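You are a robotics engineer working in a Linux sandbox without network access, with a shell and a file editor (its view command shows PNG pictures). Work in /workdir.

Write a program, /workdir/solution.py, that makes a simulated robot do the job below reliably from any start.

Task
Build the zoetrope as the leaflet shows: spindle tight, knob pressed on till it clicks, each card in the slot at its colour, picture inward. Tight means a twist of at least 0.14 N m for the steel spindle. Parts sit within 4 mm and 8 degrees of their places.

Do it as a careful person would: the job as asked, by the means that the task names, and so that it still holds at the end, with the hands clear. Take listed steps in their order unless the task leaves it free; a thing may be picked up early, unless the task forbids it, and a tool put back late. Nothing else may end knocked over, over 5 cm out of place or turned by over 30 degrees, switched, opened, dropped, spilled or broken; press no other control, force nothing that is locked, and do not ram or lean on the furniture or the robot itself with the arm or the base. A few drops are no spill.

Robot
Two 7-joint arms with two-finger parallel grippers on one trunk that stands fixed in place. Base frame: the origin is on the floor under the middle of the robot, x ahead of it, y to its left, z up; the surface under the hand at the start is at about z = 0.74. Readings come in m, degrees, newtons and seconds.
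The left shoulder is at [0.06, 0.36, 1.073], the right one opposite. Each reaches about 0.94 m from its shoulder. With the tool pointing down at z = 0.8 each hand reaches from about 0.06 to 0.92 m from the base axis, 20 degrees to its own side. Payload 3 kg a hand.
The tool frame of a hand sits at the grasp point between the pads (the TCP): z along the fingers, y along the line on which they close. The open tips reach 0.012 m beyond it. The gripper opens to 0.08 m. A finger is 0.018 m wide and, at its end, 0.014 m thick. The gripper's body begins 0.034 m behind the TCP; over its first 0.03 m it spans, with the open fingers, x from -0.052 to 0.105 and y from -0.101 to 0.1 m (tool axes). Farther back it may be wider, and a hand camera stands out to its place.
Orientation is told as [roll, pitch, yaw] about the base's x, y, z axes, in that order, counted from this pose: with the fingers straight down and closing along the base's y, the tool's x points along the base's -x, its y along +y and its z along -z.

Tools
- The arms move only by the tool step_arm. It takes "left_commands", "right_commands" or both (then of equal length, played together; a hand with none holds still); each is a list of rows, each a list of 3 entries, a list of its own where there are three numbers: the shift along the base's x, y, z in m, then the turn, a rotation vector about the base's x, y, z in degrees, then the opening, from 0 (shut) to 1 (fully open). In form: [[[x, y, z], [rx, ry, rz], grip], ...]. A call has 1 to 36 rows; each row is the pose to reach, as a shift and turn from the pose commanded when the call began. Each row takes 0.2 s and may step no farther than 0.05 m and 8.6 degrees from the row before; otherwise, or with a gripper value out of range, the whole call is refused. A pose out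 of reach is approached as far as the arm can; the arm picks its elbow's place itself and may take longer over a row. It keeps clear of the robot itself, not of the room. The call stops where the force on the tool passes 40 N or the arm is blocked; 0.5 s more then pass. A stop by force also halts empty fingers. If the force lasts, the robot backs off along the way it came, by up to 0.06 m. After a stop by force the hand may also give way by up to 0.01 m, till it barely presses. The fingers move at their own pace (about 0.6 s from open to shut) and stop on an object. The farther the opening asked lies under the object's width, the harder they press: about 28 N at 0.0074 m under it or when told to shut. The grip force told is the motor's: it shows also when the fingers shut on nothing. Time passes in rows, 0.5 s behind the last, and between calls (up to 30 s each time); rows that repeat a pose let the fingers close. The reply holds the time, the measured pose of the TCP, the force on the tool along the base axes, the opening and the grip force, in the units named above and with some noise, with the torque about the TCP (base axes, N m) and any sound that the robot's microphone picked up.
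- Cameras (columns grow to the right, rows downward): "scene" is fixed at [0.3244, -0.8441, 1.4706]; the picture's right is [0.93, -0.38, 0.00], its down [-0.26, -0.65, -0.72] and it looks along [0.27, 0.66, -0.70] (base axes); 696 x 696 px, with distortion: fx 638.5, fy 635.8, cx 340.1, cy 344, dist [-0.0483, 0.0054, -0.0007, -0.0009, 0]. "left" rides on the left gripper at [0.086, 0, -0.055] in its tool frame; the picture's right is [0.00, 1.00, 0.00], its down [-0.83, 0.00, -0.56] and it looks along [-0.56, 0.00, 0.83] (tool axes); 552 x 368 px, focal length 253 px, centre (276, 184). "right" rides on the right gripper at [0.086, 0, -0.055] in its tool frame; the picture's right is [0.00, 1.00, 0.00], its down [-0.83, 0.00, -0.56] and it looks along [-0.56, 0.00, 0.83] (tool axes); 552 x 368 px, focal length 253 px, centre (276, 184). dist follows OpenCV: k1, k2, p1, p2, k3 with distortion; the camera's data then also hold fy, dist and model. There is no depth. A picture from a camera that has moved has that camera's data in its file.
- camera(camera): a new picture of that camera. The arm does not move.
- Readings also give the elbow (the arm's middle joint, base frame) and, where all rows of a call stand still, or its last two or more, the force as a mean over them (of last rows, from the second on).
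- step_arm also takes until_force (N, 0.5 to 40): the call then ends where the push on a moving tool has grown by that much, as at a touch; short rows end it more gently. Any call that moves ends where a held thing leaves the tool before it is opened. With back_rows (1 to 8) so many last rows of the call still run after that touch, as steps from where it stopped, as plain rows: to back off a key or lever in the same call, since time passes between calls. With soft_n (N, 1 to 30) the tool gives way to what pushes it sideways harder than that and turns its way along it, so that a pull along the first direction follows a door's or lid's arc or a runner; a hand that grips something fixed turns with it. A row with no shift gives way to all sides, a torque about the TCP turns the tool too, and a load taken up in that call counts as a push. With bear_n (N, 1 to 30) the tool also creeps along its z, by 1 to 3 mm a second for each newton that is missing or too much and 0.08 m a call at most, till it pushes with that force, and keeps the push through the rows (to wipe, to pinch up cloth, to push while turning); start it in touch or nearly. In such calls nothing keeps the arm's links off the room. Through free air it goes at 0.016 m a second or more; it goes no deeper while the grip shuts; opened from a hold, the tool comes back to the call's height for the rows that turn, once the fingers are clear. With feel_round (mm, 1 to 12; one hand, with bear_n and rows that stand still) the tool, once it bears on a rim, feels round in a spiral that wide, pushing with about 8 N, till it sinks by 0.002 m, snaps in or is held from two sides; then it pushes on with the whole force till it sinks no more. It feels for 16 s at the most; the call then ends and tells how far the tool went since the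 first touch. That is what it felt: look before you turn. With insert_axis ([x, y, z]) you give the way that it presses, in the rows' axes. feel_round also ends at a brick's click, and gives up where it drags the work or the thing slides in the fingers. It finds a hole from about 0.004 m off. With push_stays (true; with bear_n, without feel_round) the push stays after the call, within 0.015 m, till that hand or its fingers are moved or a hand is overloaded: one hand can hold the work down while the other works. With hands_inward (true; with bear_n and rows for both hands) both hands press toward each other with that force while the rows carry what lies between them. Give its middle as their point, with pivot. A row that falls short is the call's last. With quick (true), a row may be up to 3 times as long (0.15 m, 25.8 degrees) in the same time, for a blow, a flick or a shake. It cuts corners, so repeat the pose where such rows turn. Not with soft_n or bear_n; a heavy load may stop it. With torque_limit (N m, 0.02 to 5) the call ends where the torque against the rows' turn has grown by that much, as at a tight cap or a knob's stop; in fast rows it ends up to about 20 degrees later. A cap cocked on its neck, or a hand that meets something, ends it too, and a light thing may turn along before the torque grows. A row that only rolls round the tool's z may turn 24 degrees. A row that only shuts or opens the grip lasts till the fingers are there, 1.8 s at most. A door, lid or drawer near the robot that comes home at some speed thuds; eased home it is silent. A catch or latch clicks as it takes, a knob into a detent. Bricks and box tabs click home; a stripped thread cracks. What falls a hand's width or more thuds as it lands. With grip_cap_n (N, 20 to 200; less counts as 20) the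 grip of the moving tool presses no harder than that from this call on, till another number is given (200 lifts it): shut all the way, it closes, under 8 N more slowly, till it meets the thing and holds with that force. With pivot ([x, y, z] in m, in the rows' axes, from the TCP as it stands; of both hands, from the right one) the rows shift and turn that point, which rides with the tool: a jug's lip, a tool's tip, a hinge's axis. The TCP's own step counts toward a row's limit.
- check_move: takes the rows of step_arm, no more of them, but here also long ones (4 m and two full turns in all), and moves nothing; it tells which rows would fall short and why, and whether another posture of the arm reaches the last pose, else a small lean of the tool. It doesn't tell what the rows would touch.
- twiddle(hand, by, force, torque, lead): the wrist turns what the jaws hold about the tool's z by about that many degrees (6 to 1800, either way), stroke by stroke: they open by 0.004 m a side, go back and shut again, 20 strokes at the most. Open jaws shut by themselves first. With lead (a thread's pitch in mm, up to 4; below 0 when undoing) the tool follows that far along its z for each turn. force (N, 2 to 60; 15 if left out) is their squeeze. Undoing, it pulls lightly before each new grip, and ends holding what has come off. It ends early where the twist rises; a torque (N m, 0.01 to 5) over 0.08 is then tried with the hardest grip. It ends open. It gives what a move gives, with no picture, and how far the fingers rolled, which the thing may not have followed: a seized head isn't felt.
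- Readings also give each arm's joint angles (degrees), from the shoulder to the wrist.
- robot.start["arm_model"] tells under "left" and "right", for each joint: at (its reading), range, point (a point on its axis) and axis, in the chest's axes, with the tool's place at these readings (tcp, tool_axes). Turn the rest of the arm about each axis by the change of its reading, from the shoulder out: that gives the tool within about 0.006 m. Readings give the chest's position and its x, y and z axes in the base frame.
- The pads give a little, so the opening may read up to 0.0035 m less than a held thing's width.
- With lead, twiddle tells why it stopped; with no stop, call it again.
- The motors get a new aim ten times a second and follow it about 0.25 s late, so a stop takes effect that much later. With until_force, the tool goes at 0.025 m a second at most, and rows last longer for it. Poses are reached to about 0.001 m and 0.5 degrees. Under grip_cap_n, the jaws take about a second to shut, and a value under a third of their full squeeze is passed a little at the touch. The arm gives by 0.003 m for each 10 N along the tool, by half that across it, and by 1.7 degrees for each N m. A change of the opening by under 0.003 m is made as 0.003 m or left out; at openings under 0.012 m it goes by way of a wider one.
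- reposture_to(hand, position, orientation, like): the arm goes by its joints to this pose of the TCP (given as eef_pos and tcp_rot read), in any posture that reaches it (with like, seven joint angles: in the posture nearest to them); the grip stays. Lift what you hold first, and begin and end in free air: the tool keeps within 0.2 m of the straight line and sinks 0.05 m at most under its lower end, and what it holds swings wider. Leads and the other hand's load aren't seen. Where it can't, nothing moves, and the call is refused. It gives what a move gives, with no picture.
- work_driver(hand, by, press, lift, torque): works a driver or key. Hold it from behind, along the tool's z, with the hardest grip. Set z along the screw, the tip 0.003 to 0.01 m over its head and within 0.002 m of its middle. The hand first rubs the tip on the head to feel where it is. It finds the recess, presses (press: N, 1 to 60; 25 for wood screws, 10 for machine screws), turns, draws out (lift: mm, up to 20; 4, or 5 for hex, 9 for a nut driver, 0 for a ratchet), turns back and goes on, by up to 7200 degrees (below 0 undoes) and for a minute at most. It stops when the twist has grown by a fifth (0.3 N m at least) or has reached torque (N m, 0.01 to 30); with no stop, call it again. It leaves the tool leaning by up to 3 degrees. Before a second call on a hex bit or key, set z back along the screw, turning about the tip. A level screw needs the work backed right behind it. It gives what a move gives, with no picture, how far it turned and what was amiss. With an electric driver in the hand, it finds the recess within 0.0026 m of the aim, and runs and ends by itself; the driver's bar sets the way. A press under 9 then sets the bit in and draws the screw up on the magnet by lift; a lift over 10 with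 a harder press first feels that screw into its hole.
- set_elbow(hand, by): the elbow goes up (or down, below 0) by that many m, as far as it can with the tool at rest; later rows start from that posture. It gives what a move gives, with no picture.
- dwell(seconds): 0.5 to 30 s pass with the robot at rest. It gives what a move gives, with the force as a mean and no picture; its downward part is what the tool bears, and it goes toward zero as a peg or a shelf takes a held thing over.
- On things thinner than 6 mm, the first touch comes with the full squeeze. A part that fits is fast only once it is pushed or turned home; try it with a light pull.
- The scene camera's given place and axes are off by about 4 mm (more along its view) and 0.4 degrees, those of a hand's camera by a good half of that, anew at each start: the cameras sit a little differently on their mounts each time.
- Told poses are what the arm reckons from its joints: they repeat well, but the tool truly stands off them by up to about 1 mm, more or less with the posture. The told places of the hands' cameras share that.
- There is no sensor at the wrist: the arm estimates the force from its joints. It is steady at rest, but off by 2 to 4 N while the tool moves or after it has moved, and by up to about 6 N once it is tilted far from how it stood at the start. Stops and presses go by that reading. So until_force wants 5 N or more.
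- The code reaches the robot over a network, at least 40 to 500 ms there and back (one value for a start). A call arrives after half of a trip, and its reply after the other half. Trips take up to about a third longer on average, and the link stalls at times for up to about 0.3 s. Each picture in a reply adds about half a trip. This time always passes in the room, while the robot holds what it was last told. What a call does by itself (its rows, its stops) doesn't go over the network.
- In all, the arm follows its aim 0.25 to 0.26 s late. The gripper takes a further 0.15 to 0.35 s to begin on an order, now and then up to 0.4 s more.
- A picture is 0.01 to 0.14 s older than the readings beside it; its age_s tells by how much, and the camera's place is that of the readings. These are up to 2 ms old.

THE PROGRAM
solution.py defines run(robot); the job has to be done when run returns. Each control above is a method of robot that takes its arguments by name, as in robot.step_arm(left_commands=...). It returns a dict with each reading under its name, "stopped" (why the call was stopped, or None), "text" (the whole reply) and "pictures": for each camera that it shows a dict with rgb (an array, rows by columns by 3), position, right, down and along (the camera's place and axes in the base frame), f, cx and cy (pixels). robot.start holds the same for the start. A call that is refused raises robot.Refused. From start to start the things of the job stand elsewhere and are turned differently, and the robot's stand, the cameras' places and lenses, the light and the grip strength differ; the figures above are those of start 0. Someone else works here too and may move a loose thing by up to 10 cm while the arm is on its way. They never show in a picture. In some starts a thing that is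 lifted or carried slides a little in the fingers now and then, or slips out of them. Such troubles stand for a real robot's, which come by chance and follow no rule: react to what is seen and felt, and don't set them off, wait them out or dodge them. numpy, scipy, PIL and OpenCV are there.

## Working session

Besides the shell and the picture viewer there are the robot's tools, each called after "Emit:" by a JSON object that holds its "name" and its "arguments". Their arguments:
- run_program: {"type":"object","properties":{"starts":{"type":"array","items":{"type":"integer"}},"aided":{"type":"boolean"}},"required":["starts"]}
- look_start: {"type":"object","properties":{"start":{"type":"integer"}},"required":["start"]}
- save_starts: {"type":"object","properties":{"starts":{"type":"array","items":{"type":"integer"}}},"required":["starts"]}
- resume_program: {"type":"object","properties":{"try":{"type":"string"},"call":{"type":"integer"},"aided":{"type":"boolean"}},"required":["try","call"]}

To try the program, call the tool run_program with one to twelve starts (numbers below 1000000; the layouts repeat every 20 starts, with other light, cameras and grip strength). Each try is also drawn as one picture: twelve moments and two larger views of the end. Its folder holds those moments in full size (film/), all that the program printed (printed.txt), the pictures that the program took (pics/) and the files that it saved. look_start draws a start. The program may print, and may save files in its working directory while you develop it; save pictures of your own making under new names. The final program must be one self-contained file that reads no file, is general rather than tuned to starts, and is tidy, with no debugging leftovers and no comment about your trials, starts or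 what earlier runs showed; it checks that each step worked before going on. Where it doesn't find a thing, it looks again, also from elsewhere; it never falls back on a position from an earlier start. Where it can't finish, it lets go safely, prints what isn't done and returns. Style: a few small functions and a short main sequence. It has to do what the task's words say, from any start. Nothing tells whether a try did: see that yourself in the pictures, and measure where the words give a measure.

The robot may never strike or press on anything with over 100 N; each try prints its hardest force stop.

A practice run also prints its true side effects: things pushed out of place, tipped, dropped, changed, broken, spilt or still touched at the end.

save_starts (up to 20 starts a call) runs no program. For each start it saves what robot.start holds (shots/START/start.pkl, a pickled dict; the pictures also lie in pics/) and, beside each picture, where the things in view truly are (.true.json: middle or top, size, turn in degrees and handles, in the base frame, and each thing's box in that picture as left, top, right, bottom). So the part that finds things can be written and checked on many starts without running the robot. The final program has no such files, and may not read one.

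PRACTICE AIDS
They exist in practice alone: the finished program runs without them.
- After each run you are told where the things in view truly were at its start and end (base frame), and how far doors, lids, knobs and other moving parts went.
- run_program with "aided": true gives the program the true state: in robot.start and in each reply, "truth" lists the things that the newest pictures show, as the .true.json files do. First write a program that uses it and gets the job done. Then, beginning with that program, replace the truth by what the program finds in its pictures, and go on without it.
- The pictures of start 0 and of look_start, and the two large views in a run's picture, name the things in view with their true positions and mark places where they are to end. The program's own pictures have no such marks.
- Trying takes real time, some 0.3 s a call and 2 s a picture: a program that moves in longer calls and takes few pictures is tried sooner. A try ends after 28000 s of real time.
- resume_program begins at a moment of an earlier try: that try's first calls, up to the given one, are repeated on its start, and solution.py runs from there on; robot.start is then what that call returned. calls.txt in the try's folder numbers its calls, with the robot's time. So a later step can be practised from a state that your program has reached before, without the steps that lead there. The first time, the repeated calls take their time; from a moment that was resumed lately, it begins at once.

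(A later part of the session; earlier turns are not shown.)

```bash
cd /workdir; cat sol/50_bench.py sol/60_hands.py
```

```text
Grip = namedtuple("Grip", "pos ang gap width")
SURE = {FOOT: 0.45, SPINDLE: 0.33, RING: 0.35, KNOB: 0.35, DISH: 0.42, CARD: 0.4, RACK: 0.3}  # scores of things seen
HOLD = {FOOT: (0.036, 0.07), SPINDLE: (0.037, 0.026), RING: (0.0085, 0.036), KNOB: (0.009, 0.036),
        DISH: (0.022, 0.05), CARD: (-0.006, 0.022)}  # the TCP's height over an upright part's origin; the opening


class Bench:
    """The robot and what it knows of the table."""

    def __init__(self, robot):
        self.robot, self.left, self.right = robot, Arm(robot, "left"), Arm(robot, "right")
        self.arms = (self.left, self.right)
        self.foot = self.dish = self.rack = self.wood = None
        self.guesses, self.cards, self.built, self.searches = {}, {}, [], 0

    def other(self, arm):
        return self.left if arm is self.right else self.right

    def arm_for(self, point):
        """The arm on that side of the table, with the other one out of its way."""
        return self.use(self.right if point[1] < 0.13 else self.left)

    def use(self, arm):
        idle = self.other(arm)
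        if abs(idle.pos[1]) < 0.3 or idle.pos[0] > 0.42:
            idle.park()
        return arm

    def nearest(self):
        """The arm that is nearer to the work."""
        return min(self.arms, key=lambda arm: apart(arm.pos, self.foot.pos))

    def placed(self):
        """The cards that stand in the dish."""
        return [slot_of(self.dish, colour) for colour in COLOURS if colour in self.built]

    def obstacles(self, *but):
        """Points on everything that stands about, but for some shapes."""
        parts = [self.foot, self.dish, self.rack, *[finds[0] for finds in self.guesses.values() if finds]]
        parts = [part for part in parts if part.shape not in but] + self.placed()
        parts += [racked(self.rack, index) for index in self.cards.values()]
        return np.vstack([self.wood] + [part.at(part.shape.hull()) for part in parts])


def sweep(arm, xs, ys, attempt):
    """Pictures from a grid of places over the table, which differ from one attempt to the next."""
    views = []
    for row, y in enumerate(ys):
        for x in xs[::1 - 2 * (row % 2)]:
            arm.go(np.array([x + 0.02 * attempt, y + 0.04 * attempt, 0.99]), [15 * attempt * arm.sign], 0.0)
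            views.append(arm.look())
    return views


def survey_parts(bench, attempt=0):
    """Look over the table for the foot and for the parts that are still loose."""
    arm = bench.use(bench.right)
    views = sweep(arm, (0.44, 0.62), (-0.49, -0.27, -0.05), attempt)
    if "dish" in bench.built:
        bench.dish = spot_dish(views, area((0.44, 0.84), (-0.25, 0.25), 0, 0.005), SEATS["dish"])
    else:
        bench.foot = spot_foot(views, area((0.42, 0.88), (-0.3, 0.25), BOARD, 0.005))
        places = area((0.44, 0.86), (-0.64, 0.1), 0, 0.006)
        bench.dish = ranked(spot_dish(views, places, level) for level in (BOARD, TABLE))[0]
    if not arm.mount.any():
        fit(bench.dish, views, [0.004, 0.004, 0, 0, 0, 3], calibrate=arm)
    bench.wood = spot_wood(views, area((0.38, 0.9), (-0.66, 0.3), BOARD, 0.002))
    places = area((0.39, 0.82), (-0.62, 0.16), 0.76, 0.002)
    bench.guesses = {shape: spot_small(shape, views, places, [bench.foot, bench.dish])
                     for shape in (SPINDLE, RING, KNOB) if shape.name not in bench.built}


def survey_cards(bench):
    """Look over the rack and tell the cards that are still in it by their colours."""
    x, y = bench.rack.pos[:2] if bench.rack else (0.66, 0.32)
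    views = sweep(bench.use(bench.left), (x - 0.17, min(x - 0.01, 0.72)), (y + 0.08, y - 0.12), bench.searches % 3)
    rack, bench.searches = spot_rack(views, (x, y)), bench.searches + 1
    if rack.score < SURE[RACK]:
        raise Mishap("the rack is not to be seen")
    cards = [follow(racked(rack, k), facing(views, racked(rack, k).pos), 0.004) for k in range(12)]
    cards = {k: card for k, card in enumerate(cards) if card.score > SURE[CARD]}
    bench.rack, bench.cards = rack, name_cards(cards, views, [name for name in COLOURS if name not in bench.built])


def survey(bench):
    for attempt in range(3):
        survey_parts(bench, attempt)
        if bench.foot.score > SURE[FOOT] and bench.dish.score > SURE[DISH]:
            break
    else:
        raise Mishap("the foot or the dish is not to be seen")
    survey_cards(bench)


def inspect(bench, guess):
    """Look at a loose part from two sides. Returns what is found near there, and the pictures."""
    arm, middle = bench.arm_for(guess.pos), np.r_[guess.pos[:2], 0.765]
    arm.gap = 0.08
    yaw = heading(middle - arm.shoulder)
    views = [arm.look_at(middle, yaw + side, -10, 0.19) for side in (-35, 35)]
    if guess.shape is DISH:
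        finds = ranked(spot_dish(views, middle + grid(0.12, 0.005), level) for level in (BOARD, TABLE))
    else:
        finds = spot_small(guess.shape, views, middle + grid(0.12, 0.002), [bench.foot, bench.dish], 3)
    return finds[0] if finds else Part(guess.shape, middle), views


def locate(bench, shape):
    """Find a loose part and measure it from close by; search the table anew if it has gone."""
    for attempt in range(3):
        for guess in [bench.dish] if shape is DISH else bench.guesses[shape][:attempt + 1]:
            for _ in range(2):
                part, views = inspect(bench, guess)
                if part.score > SURE[shape] and apart(part.pos, guess.pos) < 0.025:
                    remember(bench, part)
                    return part, views
                guess = part if part.score > SURE[shape] else guess
        survey_parts(bench, attempt + 1)
    raise Mishap(f"the {shape.name} is not to be found")


def remember(bench, part):
    if part.shape is FOOT:
        bench.foot = part
    elif part.shape is DISH:
        bench.dish = part
    elif part.shape is not CARD:
        bench.guesses[part.shape] = [part]


def see_base(bench, view):
    """Measure where the work stands: by its foot, or by its dish once that is on. Tells whether it is seen."""
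    on = "dish" in bench.built
    cards = bench.placed() + [arm.carried() for arm in bench.arms if arm.held and arm.held.shape is CARD]
    sway = [[x, y, z] for y in (-0.018, 0.018) for x, z in ((-0.006, 0), (0.006, 0), (0, -0.075))]
    view = view.without([card.at(sway) for card in cards])
    base = follow(bench.dish if on else bench.foot, [view])
    if base.score < SURE[base.shape] or on and not dots_agree(base, view):
        places = bench.foot.pos + 0.02 * UP + grid(0.13, 0.004)
        base = spot_dish([view], places, SEATS["dish"]) if on else spot_foot([view], places)
    if base.score > SURE[base.shape]:
        bench.foot = Part(FOOT, [*base.pos[:2], TABLE])
        remember(bench, base)
    return base.score > SURE[base.shape]


def find_base(bench):
    """Look for the work with a free hand, from afar and from several sides, and then from close by."""
    arm = bench.use(bench.left if bench.right.held else bench.right)
    for side in (0, -40, 40):
        yaw = heading(bench.foot.pos - arm.shoulder) + side
        look = lambda distance: arm.look_at(bench.foot.pos + 0.04 * UP, yaw, 10, distance)
        if see_base(bench, look(0.33)) and see_base(bench, look(0.24)):
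            return
    raise Mishap("the work is not to be found")


def watch_base(bench, view):
    """Make sure by a picture that the work still stands where it did. Returns its axis."""
    old = bench.foot
    if not see_base(bench, view):
        find_base(bench)
        raise Mishap("the work was out of sight")
    if apart(bench.foot.pos, old.pos) > 0.004:
        raise Mishap("the work has moved")
    return bench.foot.pos * [1, 1, 0]


def dots_agree(dish, view):
    """Whether the dots show their colours where the dish's turn puts them."""
    pixels = view.project(dish.at([0.056 * slot_side(k) + 0.0055 * UP for k in range(12)]))
    seen = sample(view.clear, pixels) > 0.99
    misfit = lambda turn: np.median(np.linalg.norm((sample(view.lab, pixels) - np.roll(TONES, turn, 0))[seen, 1:], axis=1))
    return seen.sum() > 3 and min(range(12), key=misfit) == 0


def calibrate(bench, arm):
    """Fit the mount of an arm's camera to pictures of the foot from several sides and heights."""
    bench.use(arm)
    arm.gap, views = 0.08, []
    for shift, height, turn in [(-0.08, 0.9, -70), (0.08, 0.9, -70), (0, 0.83, -70), (0, 0.86, 20),
                                (0, 0.83, 110), (0, 0.92, 110)]:
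        yaw = arm.easy_yaw(bench.foot.pos) + turn * arm.sign
        arm.go(bench.foot.pos * [1, 1, 0] + [0, shift * arm.sign, height], [yaw], over=0.83 if views else 0.92)
        views.append(arm.look())
    before = arm.mount
    bench.foot = spot_foot(views[-2:], bench.foot.pos + 0.02 * UP + grid(0.13, 0.005))
    foot = fit(bench.foot, views, [0.01, 0.01, 0, 0, 0, 0], calibrate=arm, reaches=(12, 8, 5, 3, 2, 2))
    singles = [follow(foot, [view]) for view in views]
    if any(single.score < SURE[FOOT] or apart(single.pos, foot.pos) > 0.001 for single in singles):
        arm.mount = before
        raise Mishap("the pictures of the foot disagree")
    bench.foot = foot


def clearance(cloud, pos, ang, gap):
    """How near the hand comes to the points, at a pose."""
    boxes = [((-0.03, -0.1, -0.12), (0.03, 0.1, -0.034)), ((-0.052, -0.02, -0.073), (-0.03, 0.02, -0.038)),
             ((0.03, -0.015, -0.07), (0.105, 0.015, -0.04)), ((-0.055, -0.055, -0.25), (0.055, 0.055, -0.1)),
             ((-0.009, gap / 2, -0.008), (0.009, gap / 2 + 0.014, 0.012)),
             ((-0.011, gap / 2, -0.034), (0.011, gap / 2 + 0.028, -0.008))]
    local = (cloud[(cloud[:, 2] > pos[2] - 0.012) & (apart(cloud, pos) < 0.22)] - pos) @ frame(*ang)
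    local[:, 1] = abs(local[:, 1])
    outside = [np.maximum(np.array(low) - local, local - np.array(high)).max(1) for low, high in boxes]
    return np.min(outside, initial=0.1)


def grips(arm, part):
    """The ways to take a part from where it rests."""
    shape, (rise, gap), easy = part.shape, HOLD[part.shape], arm.easy_yaw(part.pos)
    if shape is CARD:
        return [Grip(part.at(rise * UP), (wrapped(heading(part.rot[:, 0]) + side, easy), 0, 0), gap, shape.width)
                for side in (-90, 90)]
    if standing(part):
        pos = part.pos + (rise if part.axis[2] > 0 else 0.012) * UP
        if arm.spare(pos) < 0.02:
            return [Grip(pos, (heading(pos - arm.shoulder), -25, 0), gap, shape.width)]
        return [Grip(pos, (yaw * arm.sign, 0, 0), gap, shape.width) for yaw in range(-75, 106, 15)]
    if shape is SPINDLE:
        slope = np.degrees(np.arcsin(part.axis[2]))
        angles = [(wrapped(heading(part.axis) - 90 * side, easy), 0, slope * side) for side in (1, -1)]
        return [Grip(part.pos - 0.0172 * frame(*ang)[:, 2], ang, 0.025, 0.014) for ang in angles]
    level = unit(part.axis * [1, 1, 0])
    return [Grip(part.pos + 0.004 * UP + shift * level, (wrapped(heading(level) + side, easy), -8, 0), gap, shape.width)
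            for shift in (0, -0.003, 0.003, -0.006, 0.006) for side in (0, 180)]


def safest_grip(bench, arm, part):
    """Which of the grips keeps the hand clear of things, with its wrist at ease and its slim side ahead."""
    cloud = bench.obstacles(part.shape)
    cloud = cloud[apart(cloud, part.pos) > part.shape.radius + 0.002]

    def merit(grip):
        strain = max(abs(grip.ang[0] - arm.easy_yaw(grip.pos)) - 150, 0) + 0.1 * abs(grip.ang[0])
        return min(clearance(cloud, *grip[:3]), 0.007) - 0.0001 * strain - 0.3 * apart(grip.pos, part.pos)

    return int(np.argmax([merit(grip) for grip in grips(arm, part)]))


def shut_on(arm, part, width):
    """Close the fingers on a part and make sure that it is between them."""
    arm.jaws(0.0)
    if not width - max(0.0012, 0.15 * width) < arm.width < width + 0.003:
        raise Mishap(f"the fingers missed the {part.shape.name}")
    arm.held, arm.looks, arm.grip_width = arm.in_tool(part), None, arm.width


def grasp(arm, part, grip, lift=0.06):
    """Go down to a grip from over it, take the part and lift it."""
    arm.free(grip.pos + 0.028 * UP, [wrapped(grip.ang[0], arm.ang[0]), *grip.ang[1:]])
    if arm.touch(grip.pos, 7):
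        if arm.tcp[2] - grip.pos[2] > 0.003:
            raise Mishap(f"the fingers met something over the {part.shape.name}")
        arm.move(arm.pos + 0.001 * UP)
    shut_on(arm, part, grip.width)
    if part.shape is not CARD:
        regard(arm, arm.look())
    arm.plan(arm.pos + 0.02 * UP, step=0.01).free(arm.pos + lift * UP)


def pick(bench, arm, part, views):
    """Take a part with its safest grip, after a last look from right over it."""
    choice = safest_grip(bench, arm, part)
    grip = grips(arm, part)[choice]
    arm.go(grip.pos + 0.045 * UP, grip.ang, grip.gap)
    view = arm.look()
    here, about = (scan(part, [view], grid(span, 0.001)).score for span in (0.003, 0.02))
    if here < max(0.5 * SURE[part.shape], 0.65 * about):
        raise Mishap(f"the {part.shape.name} is no longer where it was")
    part = refit(part, views + [view])
    grasp(arm, part, grips(arm, part)[choice])


def holder(bench):
    """The arm that has a part between its fingers, if any."""
    for arm in bench.arms:
        if arm.held and arm.width < 0.5 * arm.grip_width:
            arm.held = None
    return next((arm for arm in bench.arms if arm.held), None)


def regard(arm, view):
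    """Follow a slide of the held part in the fingers, by how its look has changed since they shut on it."""
    before = arm.looks or arm.held
    part = scan(arm.carried(before), [view], np.arange(0.002, -0.015, -0.0005)[:, None] * UP, 1.0)
    now = arm.in_tool(fit(part, [view], [0.0007, 0.0003, 0.002, 0.3, 1, 0], arm.axes, reaches=(4, 3, 2, 2)))
    if arm.looks and (np.linalg.norm(now.pos - before.pos) > 0.001 or np.linalg.norm(now.axis - before.axis) > 0.04):
        arm.held = Part(now.shape, arm.held.pos + now.pos - before.pos, now.rot @ before.rot.T @ arm.held.rot)
        arm.looks = now
    arm.looks = arm.looks or now


def show_card(bench, arm):
    """Measure how a card sits in the fingers. Its own hand sees it edge on, so the other one looks at it."""
    arm.go(np.array([0.5, 0.12, 1.0]), [0], over=1.0)
    views = [bench.other(arm).look_at(arm.tcp - 0.035 * UP, yaw, -40, 0.3) for yaw in (65, 85)]
    card = arm.carried()
    tilts = [Rotation.from_rotvec(arm.axes[:, 1] * tilt, degrees=True).as_matrix() for tilt in range(-30, 31, 3)]
    shifts = grid(0.018, 0.0015)[:, [0, 2, 1]] @ arm.axes.T
    card = ranked(scan(Part(CARD, card.pos, tilt @ card.rot), views, shifts) for tilt in tilts)[0]
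    card = fit(card, views, [0.002, 0.0003, 0.002, 0, 2, 0], arm.axes)
    bench.use(arm)
    if card.score > SURE[CARD]:
        arm.held = arm.in_tool(card)


def release(arm, gap, back):
    """Open the fingers and draw the hand back along itself."""
    arm.jaws(gap)
    arm.held = None
    arm.plan(arm.pos - 0.015 * arm.axes[:, 2], step=0.008).free(arm.pos - back * arm.axes[:, 2])


def free_place(bench, arm, ang, gap, near):
    """A place on the table, near a point, where the hand has room at an orientation."""
    cloud = bench.obstacles(arm.held.shape)[::3]
    places = area((0.45, 0.7), (-0.55, 0.2), TABLE + 0.014, 0.025)
    room = [min(clearance(cloud, place, ang, gap), apart(cloud, place).min() - 0.04, 0.02) for place in places]
    return places[np.argmax(np.array(room) - 0.01 * apart(places, near))]


def lay_flat(bench, arm):
    """Set a ring or knob that was taken on its edge down aslant, so that it settles on its face."""
    ang, shape = (170 * arm.sign, 44, 0), arm.held.shape
    place = free_place(bench, arm, ang, 0.05, arm.shoulder + [0.42, 0.2 * arm.sign, 0])
    arm.free([*arm.pos[:2], 0.99])
    arm.swing(np.r_[place[:2], 0.99], ang)
    arm.free(place + 0.03 * UP)
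    arm.touch(place - 0.004 * UP, 5)
    arm.move(arm.pos + 0.001 * UP)
    remember(bench, arm.carried())
    release(arm, 0.045, 0.07)
    arm.free([*arm.pos[:2], 0.92])


def put_down(bench):
    """Let go of a held part on a free place of the table."""
    arm = holder(bench)
    if arm:
        place = free_place(bench, bench.use(arm), [0], 0.06, arm.shoulder + [0.42, 0, 0])
        arm.go(place + 0.09 * UP, [0], over=0.98)
        arm.touch(place)
        remember(bench, arm.carried())
        release(arm, arm.width + 0.02, 0.1)


def hand_over(bench, giver):
    """Pass a lying spindle or an upturned knob to the other hand, which takes it from its top."""
    taker, shape, sign = bench.other(giver), giver.held.shape, giver.sign
    if shape is SPINDLE:
        giving, taking = (0 if giver.held.axis[1] * sign > 0 else 180 * sign, 0, 0), (-90 * sign, -102, 0)
    else:
        giving, taking = (0, 0, 90 * sign), (90 * sign, 90, 0)
    rise, gap = HOLD[shape]
    giver.go(np.array([0.5, -0.02 * sign, 1.04]), giving, over=1.0)
    view = giver.look()
    regard(giver, view)
    way = frame(*taking)[:, 2]
    part = giver.carried()
    taker.park()
    taker.swing(part.at(rise * UP) - 0.14 * way, taking)
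    taker.free(part.at(rise * UP) - 0.04 * way, gap=gap)
    if taker.touch(part.at(rise * UP), 7):
        taker.free(taker.pos - 0.09 * way)
        raise Mishap(f"the other hand bumped into the {shape.name}")
    try:
        shut_on(taker, part, shape.width)
    except Mishap:
        release(taker, gap, 0.09)
        raise
    regard(taker, taker.look())
    release(giver, 0.045, 0.06)
    giver.free(giver.pos - [0, 0.1 * sign, 0])
    giver.park()
    taker.swing(np.array([0.55, 0.12 * sign, 1.04]), [0])


def fetch(bench, shape):
    """Get a part into a hand, the right way up. Returns that arm."""
    for _ in range(6):
        arm = holder(bench)
        if arm is None:
            part, views = locate(bench, shape)
            pick(bench, views[0].arm, part, views)
        elif arm.held.axis[2] < -0.8:
            return bench.use(arm)
        elif shape is SPINDLE or arm.held.axis[2] > 0.8:
            hand_over(bench, arm)
        else:
            lay_flat(bench, arm)
    raise Mishap(f"the {shape.name} does not come the right way up")


def upright(arm, yaw):
    """The tool's orientation at which the held part stands upright."""
    return yaw, np.degrees(np.arctan2(arm.held.axis[0], -arm.held.axis[2])), 0.0


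def carry(arm, goal, yaw, over=0.92):
    """Bring the held part's origin to a point, upright."""
    ang = upright(arm, yaw)
    arm.go(goal - frame(*ang) @ arm.held.pos, ang, over=over)


def lower(arm, goal, yaw, entry, slack):
    """Lower the held part from just over its entry to the goal, feeling for the hole if it stands on a rim.

    Tells whether it has come to rest on something, within the slack over the goal.
    """
    carry(arm, np.r_[goal[:2], entry + 0.008], yaw)
    arm.free(arm.pos + (goal - arm.carried().pos) * [1, 1, 0])
    above = lambda: arm.carried().pos[2] - goal[2]
    rests = arm.touch(arm.pos - above() * UP)
    for force in (6, 9):  # rubbing on the way in may be taken for a touch
        if above() > slack:
            rests = arm.touch(arm.pos - above() * UP, force)
    if above() > slack and arm.held.shape is not CARD:
        arm.move(hold=2, bear_n=8, feel_round=4)
        arm.pos = arm.tcp
        rests = arm.touch(arm.pos - above() * UP)
    if above() > slack:
        raise Mishap(f"the {arm.held.shape.name} does not go in")
    return rests
```

```bash
cd /workdir; cat sol/70_steps.py sol/90_main.py dev/mk3.sh dev/hook1.py dev/x3.py dev/off.py
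```

```text
def place_foot(bench):
    """Draw the foot nearer if it stands too far for the hands to work all round it."""
    lack = lambda place: max(0.097 - bench.left.spare(place + 0.14 * UP), 0.07 - bench.right.spare(place + 0.14 * UP))
    arm = bench.use(bench.right)
    if not holder(bench):
        if lack(bench.foot.pos) < 0:
            return
        find_base(bench)
        pick(bench, arm, bench.foot, [])
    cloud, places = bench.obstacles(FOOT)[::3], area((0.5, 0.74), (-0.15, 0.16), TABLE, 0.01)
    room = [min(np.min(apart(cloud, place) - 0.065 - (cloud[:, 2] > 0.8) * 0.05), 0.04)
            - max(lack(place) + 0.03, 0) - 0.05 * apart(place, bench.foot.pos) for place in places]
    carry(arm, places[np.argmax(room)] + 0.015 * UP, arm.ang[0], over=0.83)
    arm.touch(arm.pos - 0.02 * UP, 8)
    bench.foot = Part(FOOT, [*arm.carried().pos[:2], TABLE])
    release(arm, 0.07, 0.07)


def over_base(bench, arm, height, yaw):
    """Carry the held part over the spindle's place, and measure both there. Returns that place."""
    carry(arm, bench.foot.pos * [1, 1, 0] + height * UP, yaw)
    view = arm.look()
    regard(arm, view)
    return watch_base(bench, view)


def stroke(arm, middle):
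    """Turn the gripped spindle clockwise through the wrist's range, bearing down on it."""
    arm.move(ang=(middle - 155, *arm.ang[1:]), turn=8.3 if abs(arm.ang[1]) > 0.01 else 23, bear_n=12)


def start_spindle(bench, spindle):
    """Set the spindle's stub in the foot and give it a first turn, so that the thread catches."""
    arm = fetch(bench, spindle)
    middle, caught = arm.easy_yaw(bench.foot.pos), SEATS["spindle"] + THREAD
    axis = over_base(bench, arm, 0.83, middle + 155)
    lower(arm, axis + (caught - 0.003) * UP, middle + 155, caught + 0.0015, 0.006)
    stroke(arm, middle)
    if arm.carried().pos[2] > caught:
        arm.move(ang=(middle + 155, *arm.ang[1:]))
        raise Mishap("the spindle's thread does not catch")
    release(arm, 0.026, 0.05)


def screw_spindle(bench):
    """Screw the spindle down by its shaft, stroke by stroke, till its collar lies on the foot."""
    arm, height = bench.use(bench.nearest()), SEATS["spindle"] + THREAD
    middle, (rise, gap) = arm.easy_yaw(bench.foot.pos), HOLD[SPINDLE]
    for _ in range(12):
        arm.go(bench.foot.pos * [1, 1, 0] + (height + rise) * UP, [arm.ang[0]], gap)
        arm.free(ang=[middle + 155], turn=23)
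        view = arm.look()
        axis = watch_base(bench, view)
        spindle = scan(Part(SPINDLE, axis + SEATS["spindle"] * UP), [view], np.arange(-0.001, 0.01, 0.0003)[:, None] * UP)
        before, height = height, fit(spindle, [view], [0, 0, 0.001, 0, 0, 0], reaches=(3, 2)).pos[2]
        arm.free(axis + (height + rise) * UP)
        shut_on(arm, spindle, SPINDLE.width)
        arm.held, start = None, arm.tcp[2]  # it is fast in the foot, not a load to be lifted
        stroke(arm, middle)
        stalled = before - height < 0.3 * PITCH or start - arm.tcp[2] > 2.2 * PITCH
        arm.jaws(gap)
        if stalled and height < SEATS["spindle"] + 0.0035:
            return arm.free([*arm.pos[:2], 0.92])
    raise Mishap("the spindle does not screw down")


def tighten_spindle(bench):
    """Turn the spindle by its collar, with a grip that slips once it is tight, till three strokes bear that out."""
    arm = bench.use(bench.right)
    arm.go(bench.foot.pos * [1, 1, 0] + 0.9 * UP, [arm.easy_yaw(bench.foot.pos) + 100], 0.048)
    collar, cloud = watch_base(bench, arm.look()) + 0.7915 * UP, bench.obstacles(FOOT, SPINDLE)
    room = lambda yaw: min(0.01, *[clearance(cloud, collar, (yaw - turn, 55), 0.048) for turn in (0, 20, 45)])
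    yaw = max(arm.easy_yaw(collar) + np.arange(135, 60, -15), key=room)
    back = collar - 0.05 * frame(yaw, 55)[:, 2]
    arm.go(back, (yaw, 55), over=0.9)
    twists = []
    tight = lambda: len(twists) > 2 and np.mean(twists[-3:]) > 0.17
    while len(twists) < 9 and not tight():
        arm.free(collar, (yaw, 55), step=0.012)
        arm.jaws(0.0, grip_cap_n=min(24 + 4 * len(twists), 40))
        if not 0.024 < arm.width < 0.031:
            break
        arm.plan(collar - 0.007 * UP, step=0.002).move(ang=(yaw - 45, 55), turn=4, hold=2)
        loaded = arm.torque[2]
        arm.move(gap=0.048, hold=2)
        twists.append(loaded - arm.torque[2])
    arm.jaws(0.048, grip_cap_n=200)
    arm.plan(arm.pos - 0.05 * arm.axes[:, 2], step=0.015).free([*arm.pos[:2] - 0.05 * arm.axes[:2, 2], 0.92])
    if not tight():
        raise Mishap("the spindle does not feel tight")


def fit_ring(bench, ring):
    """Thread the ring on the spindle and let it go just over the collar."""
    arm = fetch(bench, ring)
    yaw = heading(bench.foot.pos - arm.shoulder)
    axis = over_base(bench, arm, 0.87, yaw)
    lower(arm, axis + (SPINDLE_TIP - 0.031 - arm.held.pos[2]) * UP, yaw, SPINDLE_TIP + 0.005, 0.01)
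    release(arm, 0.04, 0.06)


def fit_dish(bench):
    """Thread the dish on the spindle, its first slot to the rack. It hides the foot, so it has to be felt to rest."""
    if holder(bench):
        find_base(bench)
    arm = fetch(bench, DISH)
    turn = wrapped(arm.ang[0] + FEED - heading(arm.carried().rot[:, 0]) - arm.easy_yaw(bench.foot.pos))
    yaw = arm.easy_yaw(bench.foot.pos) + np.clip(turn, -160, 160)
    carry(arm, bench.foot.pos * [1, 1, 0] + 0.86 * UP, yaw)
    regard(arm, arm.look())
    if not lower(arm, bench.foot.pos * [1, 1, 0] + (SEATS["dish"] - 0.006) * UP, yaw, SPINDLE_TIP, 0.01):
        raise Mishap("the dish finds no spindle")
    release(arm, 0.05, 0.09)


def fit_knob(bench, knob):
    """Set the knob on the spindle's tip, as far as it goes lightly."""
    arm = fetch(bench, knob)
    yaw = heading(bench.foot.pos - arm.shoulder)
    axis = over_base(bench, arm, 0.885, yaw)
    lower(arm, axis + SEATS["knob"] * UP, yaw, SPINDLE_TIP + 0.009, 0.0075)
    release(arm, 0.04, 0.06)


def press_knob(bench):
    """Press on the knob with the shut fingers till it clicks."""
    arm = bench.use(bench.nearest())
    arm.go(bench.foot.pos * [1, 1, 0] + 0.91 * UP, [heading(bench.foot.pos - arm.shoulder)], 0.0)
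    home = watch_base(bench, arm.look()) + (SEATS["knob"] + 0.009 + 0.012) * UP
    arm.free(home + 0.008 * UP)
    for depth in np.arange(0.002, 0.021, 0.002):
        if not arm.clicked and arm.force[2] < 31:
            arm.move(home - depth * UP, step=0.0015, hold=2)
    arm.free([*arm.pos[:2], 0.91], gap=0.04)
    if not arm.clicked:
        raise Mishap("the knob does not click")


def unrack(bench, colour):
    """Take a card from the rack, after a look at its face, so that the wrist is at ease there and at its slot."""
    arm, index = bench.use(bench.left), bench.cards[colour]
    place, slot = racked(bench.rack, index), slot_of(bench.dish, colour)
    turn = heading(slot.rot[:, 0]) - heading(place.rot[:, 0])
    strain = lambda yaw: max(abs(yaw - arm.easy_yaw(place.pos)), abs(wrapped(yaw + turn - arm.easy_yaw(slot.pos))))
    choice = np.argmin([strain(grip.ang[0]) for grip in grips(arm, place)])
    grip = grips(arm, place)[choice]
    arm.go(grip.pos + 0.05 * UP - 0.055 * place.rot[:, 0], grip.ang, grip.gap)
    view = arm.look()
    rack = follow(bench.rack, [view], 0.01)
    place = racked(rack, index)
    card = follow(place, [view], 0.004)
    if rack.score < SURE[RACK] or card.score < SURE[CARD] or colour not in name_cards({0: card}, [view], [*bench.cards]):
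        del bench.cards[colour]
        raise Mishap(f"the {colour} card is no longer where it was")
    bench.rack, place.pos[:2] = rack, (place.pos + card.at(-0.075 * UP))[:2] / 2
    grip = grips(arm, place)[choice]
    if picture(card, view) < PICTURE:
        arm.free(arm.pos + 0.11 * place.rot[:, 0])
        if picture(card, arm.look()) > picture(card, view):
            place.rot = place.rot @ turned(180)
    grasp(arm, place, grip, lift=0.03)
    if scan(rack, [arm.look()], grid(0.003, 0.001)).score < 0.5 * rack.score:
        arm.touch(grip.pos + 0.001 * UP, 15)
        release(arm, grip.gap, 0.05)
        raise Mishap(f"the {colour} card sticks in the rack")
    del bench.cards[colour]


def fetch_card(bench, colour):
    """Get a card into a hand. Returns that arm."""
    if holder(bench):
        show_card(bench, holder(bench))
        return holder(bench)
    if colour not in bench.cards:
        survey_cards(bench)
    if colour not in bench.cards:
        raise Mishap(f"the {colour} card is not to be found")
    unrack(bench, colour)
    return bench.left


def fit_card(bench, colour):
    """Stand a card in the slot at its colour, and turn the dish by it till the next slot faces the rack."""
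    arm = fetch_card(bench, colour)
    yaw_at = lambda slot: wrapped(heading(slot.rot[:, 0]) - 90 * np.sign(arm.held.rot[1, 0]), arm.easy_yaw(slot.pos))
    slot = slot_of(bench.dish, colour)
    carry(arm, slot.pos + 0.035 * UP, yaw_at(slot), over=0.98)
    axis = watch_base(bench, arm.look())
    slot = slot_of(bench.dish, colour)
    lower(arm, slot.pos, yaw_at(slot), SEATS["card"] + 0.013, 0.007)
    turn = wrapped(FEED + 30 - heading(slot.rot[:, 0]))
    if 0 < turn < 70 and colour != list(COLOURS)[-1] and arm.ang[0] + turn < arm.easy_yaw(slot.pos) + 160:
        arm.circle(axis, turn)
        bench.dish = Part(DISH, bench.dish.pos, turned(turn) @ bench.dish.rot)
    release(arm, 0.016, 0.04)


def looks_over(bench, height):
    """Pictures from right over the work, from up to three sides."""
    arm = bench.nearest()
    turn = 60 * np.sign(arm.easy_yaw(bench.foot.pos) - arm.ang[0])
    for yaw in arm.ang[0] + turn * np.arange(3):
        bench.use(arm).go(bench.foot.pos * [1, 1, 0] + height * UP, [yaw], over=max(height - 0.025, min(arm.pos[2], 0.92)))
        yield arm.look()


def check_small(bench, shape):
    """Make sure that the spindle, ring or knob sits on the work's axis."""
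    heights = np.arange(-0.001, 0.002 if shape is RING else 0.011, 0.001)
    shifts = np.vstack([grid(0.001, 0.001) + height * UP for height in heights])
    for view in looks_over(bench, SEATS[shape.name] + 0.085):
        if not see_base(bench, view):
            find_base(bench)
        elif scan(Part(shape, [*bench.foot.pos[:2], SEATS[shape.name]]), [view], shifts, 1.0).score > 0.4:
            del bench.guesses[shape]
            return
    raise Mishap(f"the {shape.name} is not in its place")


def check_dish(bench):
    for view in looks_over(bench, 0.91):
        dish = spot_dish([view], bench.foot.pos + grid(0.02, 0.004), SEATS["dish"])
        if dish.score > SURE[DISH] and apart(dish.pos, bench.foot.pos) < 0.004:
            return remember(bench, dish)
    raise Mishap("the dish is not in its place")


def check_card(bench, colour):
    """Make sure that a card stands in its slot, its picture inward."""
    for view in looks_over(bench, 0.945):
        if not see_base(bench, view):
            find_base(bench)
            continue
        slot = slot_of(bench.dish, colour)
        leans = [Part(CARD, slot.at([0.084 * np.sin(np.radians(lean)), 0, 0]), slot.rot @ turned(0, lean))
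                 for lean in range(-7, 8)]
        card = ranked(scan(card, [view], grid(0.001, 0.001), 1.0) for card in leans)[0]
        if card.score > SURE[CARD] and picture(card, view) > PICTURE:
            return
    raise Mishap(f"the {colour} card is not in its slot")


def recover(bench):
    """After a mishap, take the hands up into free air; one without a load opens first."""
    holder(bench)
    for arm in bench.arms:
        if arm.pos[2] < 0.9:
            if not arm.held and arm.gap < 0.015:
                arm.jaws(arm.width + 0.015, grip_cap_n=200)
            arm.plan(arm.pos + 0.02 * UP, step=0.01).free([*arm.pos[:2], 0.94])
        arm.unwind(60)


def succeeds(bench, name, action, *args):
    """Do something; after a mishap, tell of it and take the hands up."""
    try:
        action(bench, *args)
        return True
    except (Mishap, bench.robot.Refused) as mishap:
        print(f"{name}: {mishap}")
    with suppress(Mishap, bench.robot.Refused):
        recover(bench)
    return False


def attempt(bench, name, step, check=None, *args):
    """Do a step, starting it anew till it has worked. Tells whether it is done."""
    for _ in range(6):
        done = succeeds(bench, name, step, *args)
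        if check and not holder(bench):
            done = succeeds(bench, name, check, *args)
        if done:
            bench.built.append(name)
            return True
    succeeds(bench, name, put_down)
    return False


def run(robot):
    bench = Bench(robot)
    steps = [("survey", survey), ("foot", place_foot),
             ("right camera", calibrate, None, bench.right), ("left camera", calibrate, None, bench.left),
             ("spindle", start_spindle, check_small, SPINDLE), ("screwing", screw_spindle),
             ("tightening", tighten_spindle), ("ring", fit_ring, check_small, RING), ("dish", fit_dish, check_dish),
             ("knob", fit_knob, check_small, KNOB), ("click", press_knob)]
    cards = [(colour, fit_card, check_card, colour) for colour in COLOURS]
    if all(attempt(bench, *step) for step in steps):
        for card in cards:
            attempt(bench, *card)
    for arm in bench.arms:
        succeeds(bench, "parking", lambda _: arm.park())
    missing = [name for name, *_ in steps + cards if name not in bench.built]
    print("Not done: " + ", ".join(missing) if missing else "The zoetrope is built.")
#!/bin/bash
# mk3.sh [extra.py...] : solution = sol/* + hook + extras
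cd /workdir; cat sol/*.py dev/hook1.py "$@" > solution.py; python -m py_compile solution.py


# ---- dev hook
import os, sys, pickle, time, traceback
np.set_printoptions(precision=4,suppress=True,linewidth=250)
LOG=open('log.txt','a') if os.path.exists('printed.txt') else sys.stdout
def log(*a): print(*a,file=LOG,flush=True)
class Dev: truth=None; n=0; calls=0; t=0; known={}
class Spy:
    def __init__(s,robot): s._r=robot; s.start=robot.start; s.Refused=robot.Refused; Dev.truth=robot.start.get('truth'); Dev.last=robot.start
    def __getattr__(s,name):
        f=getattr(s._r,name)
        def g(**k):
            r=f(**k); Dev.calls+=1
            if r.get('truth'): Dev.truth=r['truth']
            if 'left_eef_pos' in r:
                Dev.last=r; Dev.t=r['t']
                ex=[l[:200] for l in r['text'].split('\n') if not l.startswith(('left','right','chest','t:','stops so','stopped','truth'))]
                if ex and any(ex): log('      text',Dev.calls,ex,r.get('heard'))
                for kk in r:
                    if 'out of reach' in kk:
                        h=kk.split()[0]; log('      REACH',Dev.calls,h,r[kk][:230],r[h+'_eef_pos'],r[h+'_tcp_rot'],r[h+'_joint angles'])
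                for h in ('left','right'):
                    a=getattr(getattr(Dev,'bench',None),h,None)
                    if a is not None and a.held and r.get('truth'):
                        ax=frame(*r[h+'_tcp_rot'][::-1]); tcp=np.array(r[h+'_eef_pos'])
                        c=[t for t in r['truth'] if t['name'].split()[-1]==a.held.shape.name]
                        if c:
                            t=min(c,key=lambda t:np.linalg.norm(t['centre']-tcp)); rel=(t['centre']-tcp)@ax; o=Dev.known.get(h)
                            if 'release' not in [f.name for f in traceback.extract_stack()[-8:]] and o and o[0]==t['name'] and o[2]==Dev.calls-1 and np.linalg.norm(rel-o[1])>.002: log('      SLIDE',Dev.calls,t['name'][:8],((rel-o[1])*1000).round(1),'tilt',t['tilt'],'z',tcp[2],traceback.extract_stack()[-4].name,traceback.extract_stack()[-5].name)
                            Dev.known[h]=(t['name'],rel,Dev.calls)
                if name=='reposture_to': log('      swing',Dev.calls,k['hand'][0],np.round(k['position'],2),np.round(r[k['hand']+'_joint angles']).astype(int),traceback.extract_stack()[-3].name)
                fr=[f.name for f in traceback.extract_stack()]
                if any(v in fr for v in VERBOSE):
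                    h='left' if 'left_commands' in k else 'right'; tr={t['name'].split()[-1]:t for t in Dev.truth or []}
                    log('      .',Dev.calls,fr[-4:-2][0],h[0],r[h+'_eef_pos'],r[h+'_tcp_rot'],'w',r[h+'_width'],'F',r[h+'_contact_force'],'T',r[h+'_ft_torque'][2],[tr[n]['yaw'] for n in ('foot','spindle') if n in tr])
                if r['stopped'] and "row's line" not in r['stopped']: log('      STOP',Dev.calls,r['stopped'][:200])
            if name=='camera':
                c=k['camera']; d=dict(r['pictures'][c]); a=getattr(Dev.bench,c)
                d.update(read={k:v for k,v in Dev.last.items() if k not in('pictures','text','arm_model','truth')},truth=Dev.truth,cam=c,mount=a.mount,shifts=a.shifts[:12],held=a.held and (a.held.shape.name,a.held.pos,a.held.rot),call=Dev.calls)
                tag=sys._getframe(2).f_code.co_name; tag=sys._getframe(3).f_code.co_name if tag=='look_at' else tag
                pickle.dump(d,open(f'p{Dev.n:03d}_{c}_{tag}.pkl','wb')); Dev.n+=1
            return r
        return g
TO={'foot':-.017,'spindle':-.021,'dish':-.015,'card':.042}
def terr(p):
    if p is None: return 'None'
    s=f'{p.shape.name} {p.pos} s{p.score:.2f}'
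    c=[t for t in Dev.truth or [] if p.shape.name in t['name'].split()[-1:]]
    if c:
        o=p.pos-TO.get(p.shape.name,0)*p.axis; t=min(c,key=lambda t:np.linalg.norm(t['centre']-o)); s+=f" err{((o-t['centre'])*1000).round(1)} tilt{t['tilt']}"
    return s
def wrap(name,after):
    f=globals()[name]
    def g(*a,**k):
        r=f(*a,**k)
        try: log('  ',f'#{Dev.calls} p{Dev.n-1}',name,after(r,*a))
        except Exception: log(traceback.format_exc())
        return r
    globals()[name]=g
wrap('survey_parts',lambda r,b,*a:'\n      '.join([terr(b.foot),terr(b.dish)]+[terr(g[0])+' '+str([round(float(p.score),2) for p in g[1:]]) for g in b.guesses.values() if g]))
wrap('survey_cards',lambda r,b,*a:' '.join(f'{n[:3]}{c}' for n,c in b.cards.items())+f' rack {b.rack.pos} {b.rack.score:.2f}')
wrap('calibrate',lambda r,b,a:f'{terr(b.foot)} {(a.mount[:3]*1000).round(1)} {np.degrees(a.mount[3:]).round(2)}')
wrap('inspect',lambda r,*a:terr(r[0]))
wrap('shut_on',lambda r,a,p,w:f'{terr(p)} w{a.width} ang{a.ang.round()} held{(a.held.pos*1000).round(1)}')
wrap('watch_base',lambda r,b,v:terr(b.dish if 'dish' in b.built else b.foot))
wrap('lower',lambda r,a,g,*x:f'{terr(a.carried())} above{(a.carried().pos[2]-g[2])*1000:.1f} F{a.force}')
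_regard=regard
def regard(arm,view):
    h=arm.held; e=terr(arm.carried()); _regard(arm,view)
    log('  ',f'#{Dev.calls} p{Dev.n-1} regard',e[e.find('err'):],'->',terr(arm.carried()),f'{arm.looks.score:.2f}','d',((arm.held.pos-h.pos)*1000).round(1),'pitch',round(upright(arm,0)[1],1))
_attempt=attempt
_lower=lower
def lower(arm,goal,*a):
    try: return _lower(arm,goal,*a)
    except Mishap:
        if arm.held: log('   lower failed',terr(arm.carried()),goal,arm.force,arm.joints)
        raise
def attempt(bench,name,*a):
    if name in bench.built: return True
    Dev.bench=bench; log(f'== {name} #{Dev.calls} t{Dev.t} real{time.time()-Dev.t0:.0f}'); save_state(bench,name)
    r=_attempt(bench,name,*a)
    if name==STOP_AFTER: raise SystemExit
    return r
def print(*a,file=None,**k):
    import builtins
    if file is None: builtins.print(*a); log('!!',f'#{Dev.calls}',*a)
    else: builtins.print(*a,file=file,**k)
SH={s.name:s for s in (FOOT,SPINDLE,RING,KNOB,DISH,CARD,RACK)}
class Pk(pickle.Pickler):
    def persistent_id(s,o):
        if isinstance(o,Spy): return ('robot',)
        if isinstance(o,(Turned,Dish,Card,Rack)): return ('shape',o.name)
        if isinstance(o,type) and o.__name__ in ('Part','Arm','Bench','Grip'): return ('cls',o.__name__)
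class Up(pickle.Unpickler):
    def persistent_load(s,p): return Dev.robot if p[0]=='robot' else SH[p[1]] if p[0]=='shape' else globals()[p[1]]
def save_state(b,name):
    for a in b.arms: a.reply={k:v for k,v in a.reply.items() if k not in('pictures','arm_model')}
    with open(f'state_{Dev.calls}.st','wb') as f: Pk(f).dump(b)
def T(n): return next((t for t in Dev.truth if t['name'].startswith(n) or t['name'].endswith(n)),None)
def st(a,tag): log(tag,a.side[0],'t',Dev.t,a.tcp,np.array(a.reply[a.side+'_tcp_rot']),'w',a.width,'F',a.force)
def tc(n): t=T(n); return t and (t['centre'],t['yaw'],t['tilt'])
STOP_AFTER=RESUME=None
VERBOSE=[]
wrap('show_card',lambda r,b,a:terr(a.carried())+str(a.held.pos))
_sp=picture
def picture(card,view):
    r=_sp(card,view); log('   pic',sys._getframe(1).f_code.co_name,terr(card),round(r)); return r
wrap('tighten_spindle',lambda r,b:str([tc('spindle'),tc('foot')]))
_run=run
def run(robot):
    Dev.t0=time.time()
    Dev.robot=Spy(robot)
    global RESUME
    Dev.start=int(os.getcwd().split('start')[-1]) if 'start' in os.getcwd() else -1
    if robot.start['t']>0 and not RESUME:
        import glob
        for d in sorted(glob.glob(f'/workdir/runs/*_start{Dev.start}'))[::-1]:
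            if os.path.exists(d+'/calls.txt') and not RESUME:
                for l in open(d+'/calls.txt'):
                    w=l.split()
                    if len(w)>2 and w[0].isdigit() and abs(float(w[1])-robot.start['t'])<.35 and os.path.exists(f'{d}/state_{w[0]}.st'): RESUME=(os.path.basename(d),int(w[0]))
        log('resume',RESUME,robot.start['t'])
    if RESUME:
        b=Up(open('/workdir/runs/%s/state_%d.st'%RESUME,'rb')).load(); Dev.calls=RESUME[1]; Dev.bench=b
        for a in b.arms: a.joints=np.array(robot.start[a.side+'_joint angles']) if a.side+'_joint angles' in robot.start else a.joints
        Bench.__new__=lambda c,r:b; Bench.__init__=lambda s,r:None
    try: _run(Dev.robot)
    except SystemExit: pass
    except Exception: log(traceback.format_exc()); raise
    log('end',Dev.t,Dev.calls,time.time()-Dev.t0)
def _run(robot):
    b=Bench(robot); Dev.bench=b; a=b.left
    b.right.park(); a.park()
    def chk(pos,ang):
        r=robot.check_move(left_commands=[[list(np.array(pos)-a.pos),list(Rotation.from_matrix(frame(*ang)@a.rot.T).as_rotvec(degrees=True)),0.3]])
        return r['text'].replace('\n',' ')
    log(chk([.3,.3,.9],[0])); log(chk([.1,.0,.7],[0]))
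    for y in (0,.1,.2,.3,.4,.5):
        for h in (0,-30,-45,-60): log('H',y,h,chk([.19,y,.741],[h+90,0,-90])[:260])
    for y in (0,.1,.2,.3,.4,.5): log('V',y,chk([.22,y,.753],[-30])[:260])
# offline helpers: exec the solution parts, load pickles as Views
import sys,glob,pickle,os,time,numpy as np,cv2
os.chdir('/workdir')
for _f in sorted(glob.glob('sol/*.py')): exec(compile(open(_f).read(),_f,'exec'))
np.set_printoptions(precision=4,suppress=True,linewidth=200)
class FArm:
    def __init__(s,side): s.side=side; s.shifts=[]; s.mount=np.zeros(6)
ARMS={}
def load(f):
    d=pickle.load(open(f,'rb')); h=d['cam']; key=(os.path.dirname(f).split('_')[-1],h)
    a=ARMS.setdefault(key,FArm(h)); r=d['read']
    a.tcp=np.array(r[h+'_eef_pos']); a.axes=frame(*r[h+'_tcp_rot'][::-1]); a.width=r[h+'_width']
    if 'mount' in d: a.mount=d['mount']; a.shifts=list(d['shifts'])
    v=View(a,d); v.d=d; v.name=os.path.basename(f)[:-4]; v.rgb=d['rgb']; v.tcp,v.tool=a.tcp,a.axes; return v
def loads(pat):
    vs=[load(f) for f in sorted(glob.glob('runs/'+pat+'.pkl'))]
    for v in vs: v.mount=None
    return vs
def truth(vs,n):
    for v in vs[::-1]:
        for t in v.d['truth'] or []:
            if t['name'].endswith(n) or t['name'].startswith(n+' '): return t
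def crop(v,P,pts=None,half=.03,size=300,txt=''):
    c=v.project(np.array(P)); h=half*v.focal/np.linalg.norm(np.array(P)-v.eye); s=size/(2*h)
    M=np.array([[s,0,size/2-s*c[0]],[0,s,size/2-s*c[1]]]); im=cv2.warpAffine(np.ascontiguousarray(v.rgb[...,::-1]),M,(size,size),flags=cv2.INTER_CUBIC)
    if pts is not None:
        for q in v.project(pts): cv2.circle(im,tuple(np.int32(np.round((M@[*q,1])*16)).tolist()),16,(0,255,0),-1,cv2.LINE_AA,4)
    cv2.putText(im,txt or v.name,(3,12),0,.4,(0,255,255),1); return im
def sheet(ims,cols,out):
    H=max(i.shape[0] for i in ims);W=max(i.shape[1] for i in ims); S=np.zeros((H*((len(ims)+cols-1)//cols),W*cols,3),np.uint8)
    for k,i in enumerate(ims): S[k//cols*H:k//cols*H+i.shape[0],k%cols*W:k%cols*W+i.shape[1]]=i if i.ndim==3 else i[...,None]
    cv2.imwrite('v/'+out+'.png',S)
def cal(s,h):
    vs=loads(f'018_start{s}/p*{h}_cal')
    if vs: fit(Part(FOOT,np.r_[truth(vs,'foot')['centre'][:2],.74]),vs,[.01,.01,0,0,0,0],calibrate=vs[0].arm,reaches=(10,6,4,3,2,2))
SH={s.name:s for s in (FOOT,SPINDLE,RING,KNOB,DISH,CARD)}
def held(v):
    n,p,r=v.d['held']; return Part(SH[n],v.tcp+v.tool@p,v.tool@r)
def get(run,*ns): return [loads(f'{run}/p{n:03d}*')[0] for n in ns]
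def show(v,part,half=.03,size=300): return crop(v,part.pos,part.outline(v)[0][::2],half,size,v.name[:24])
```

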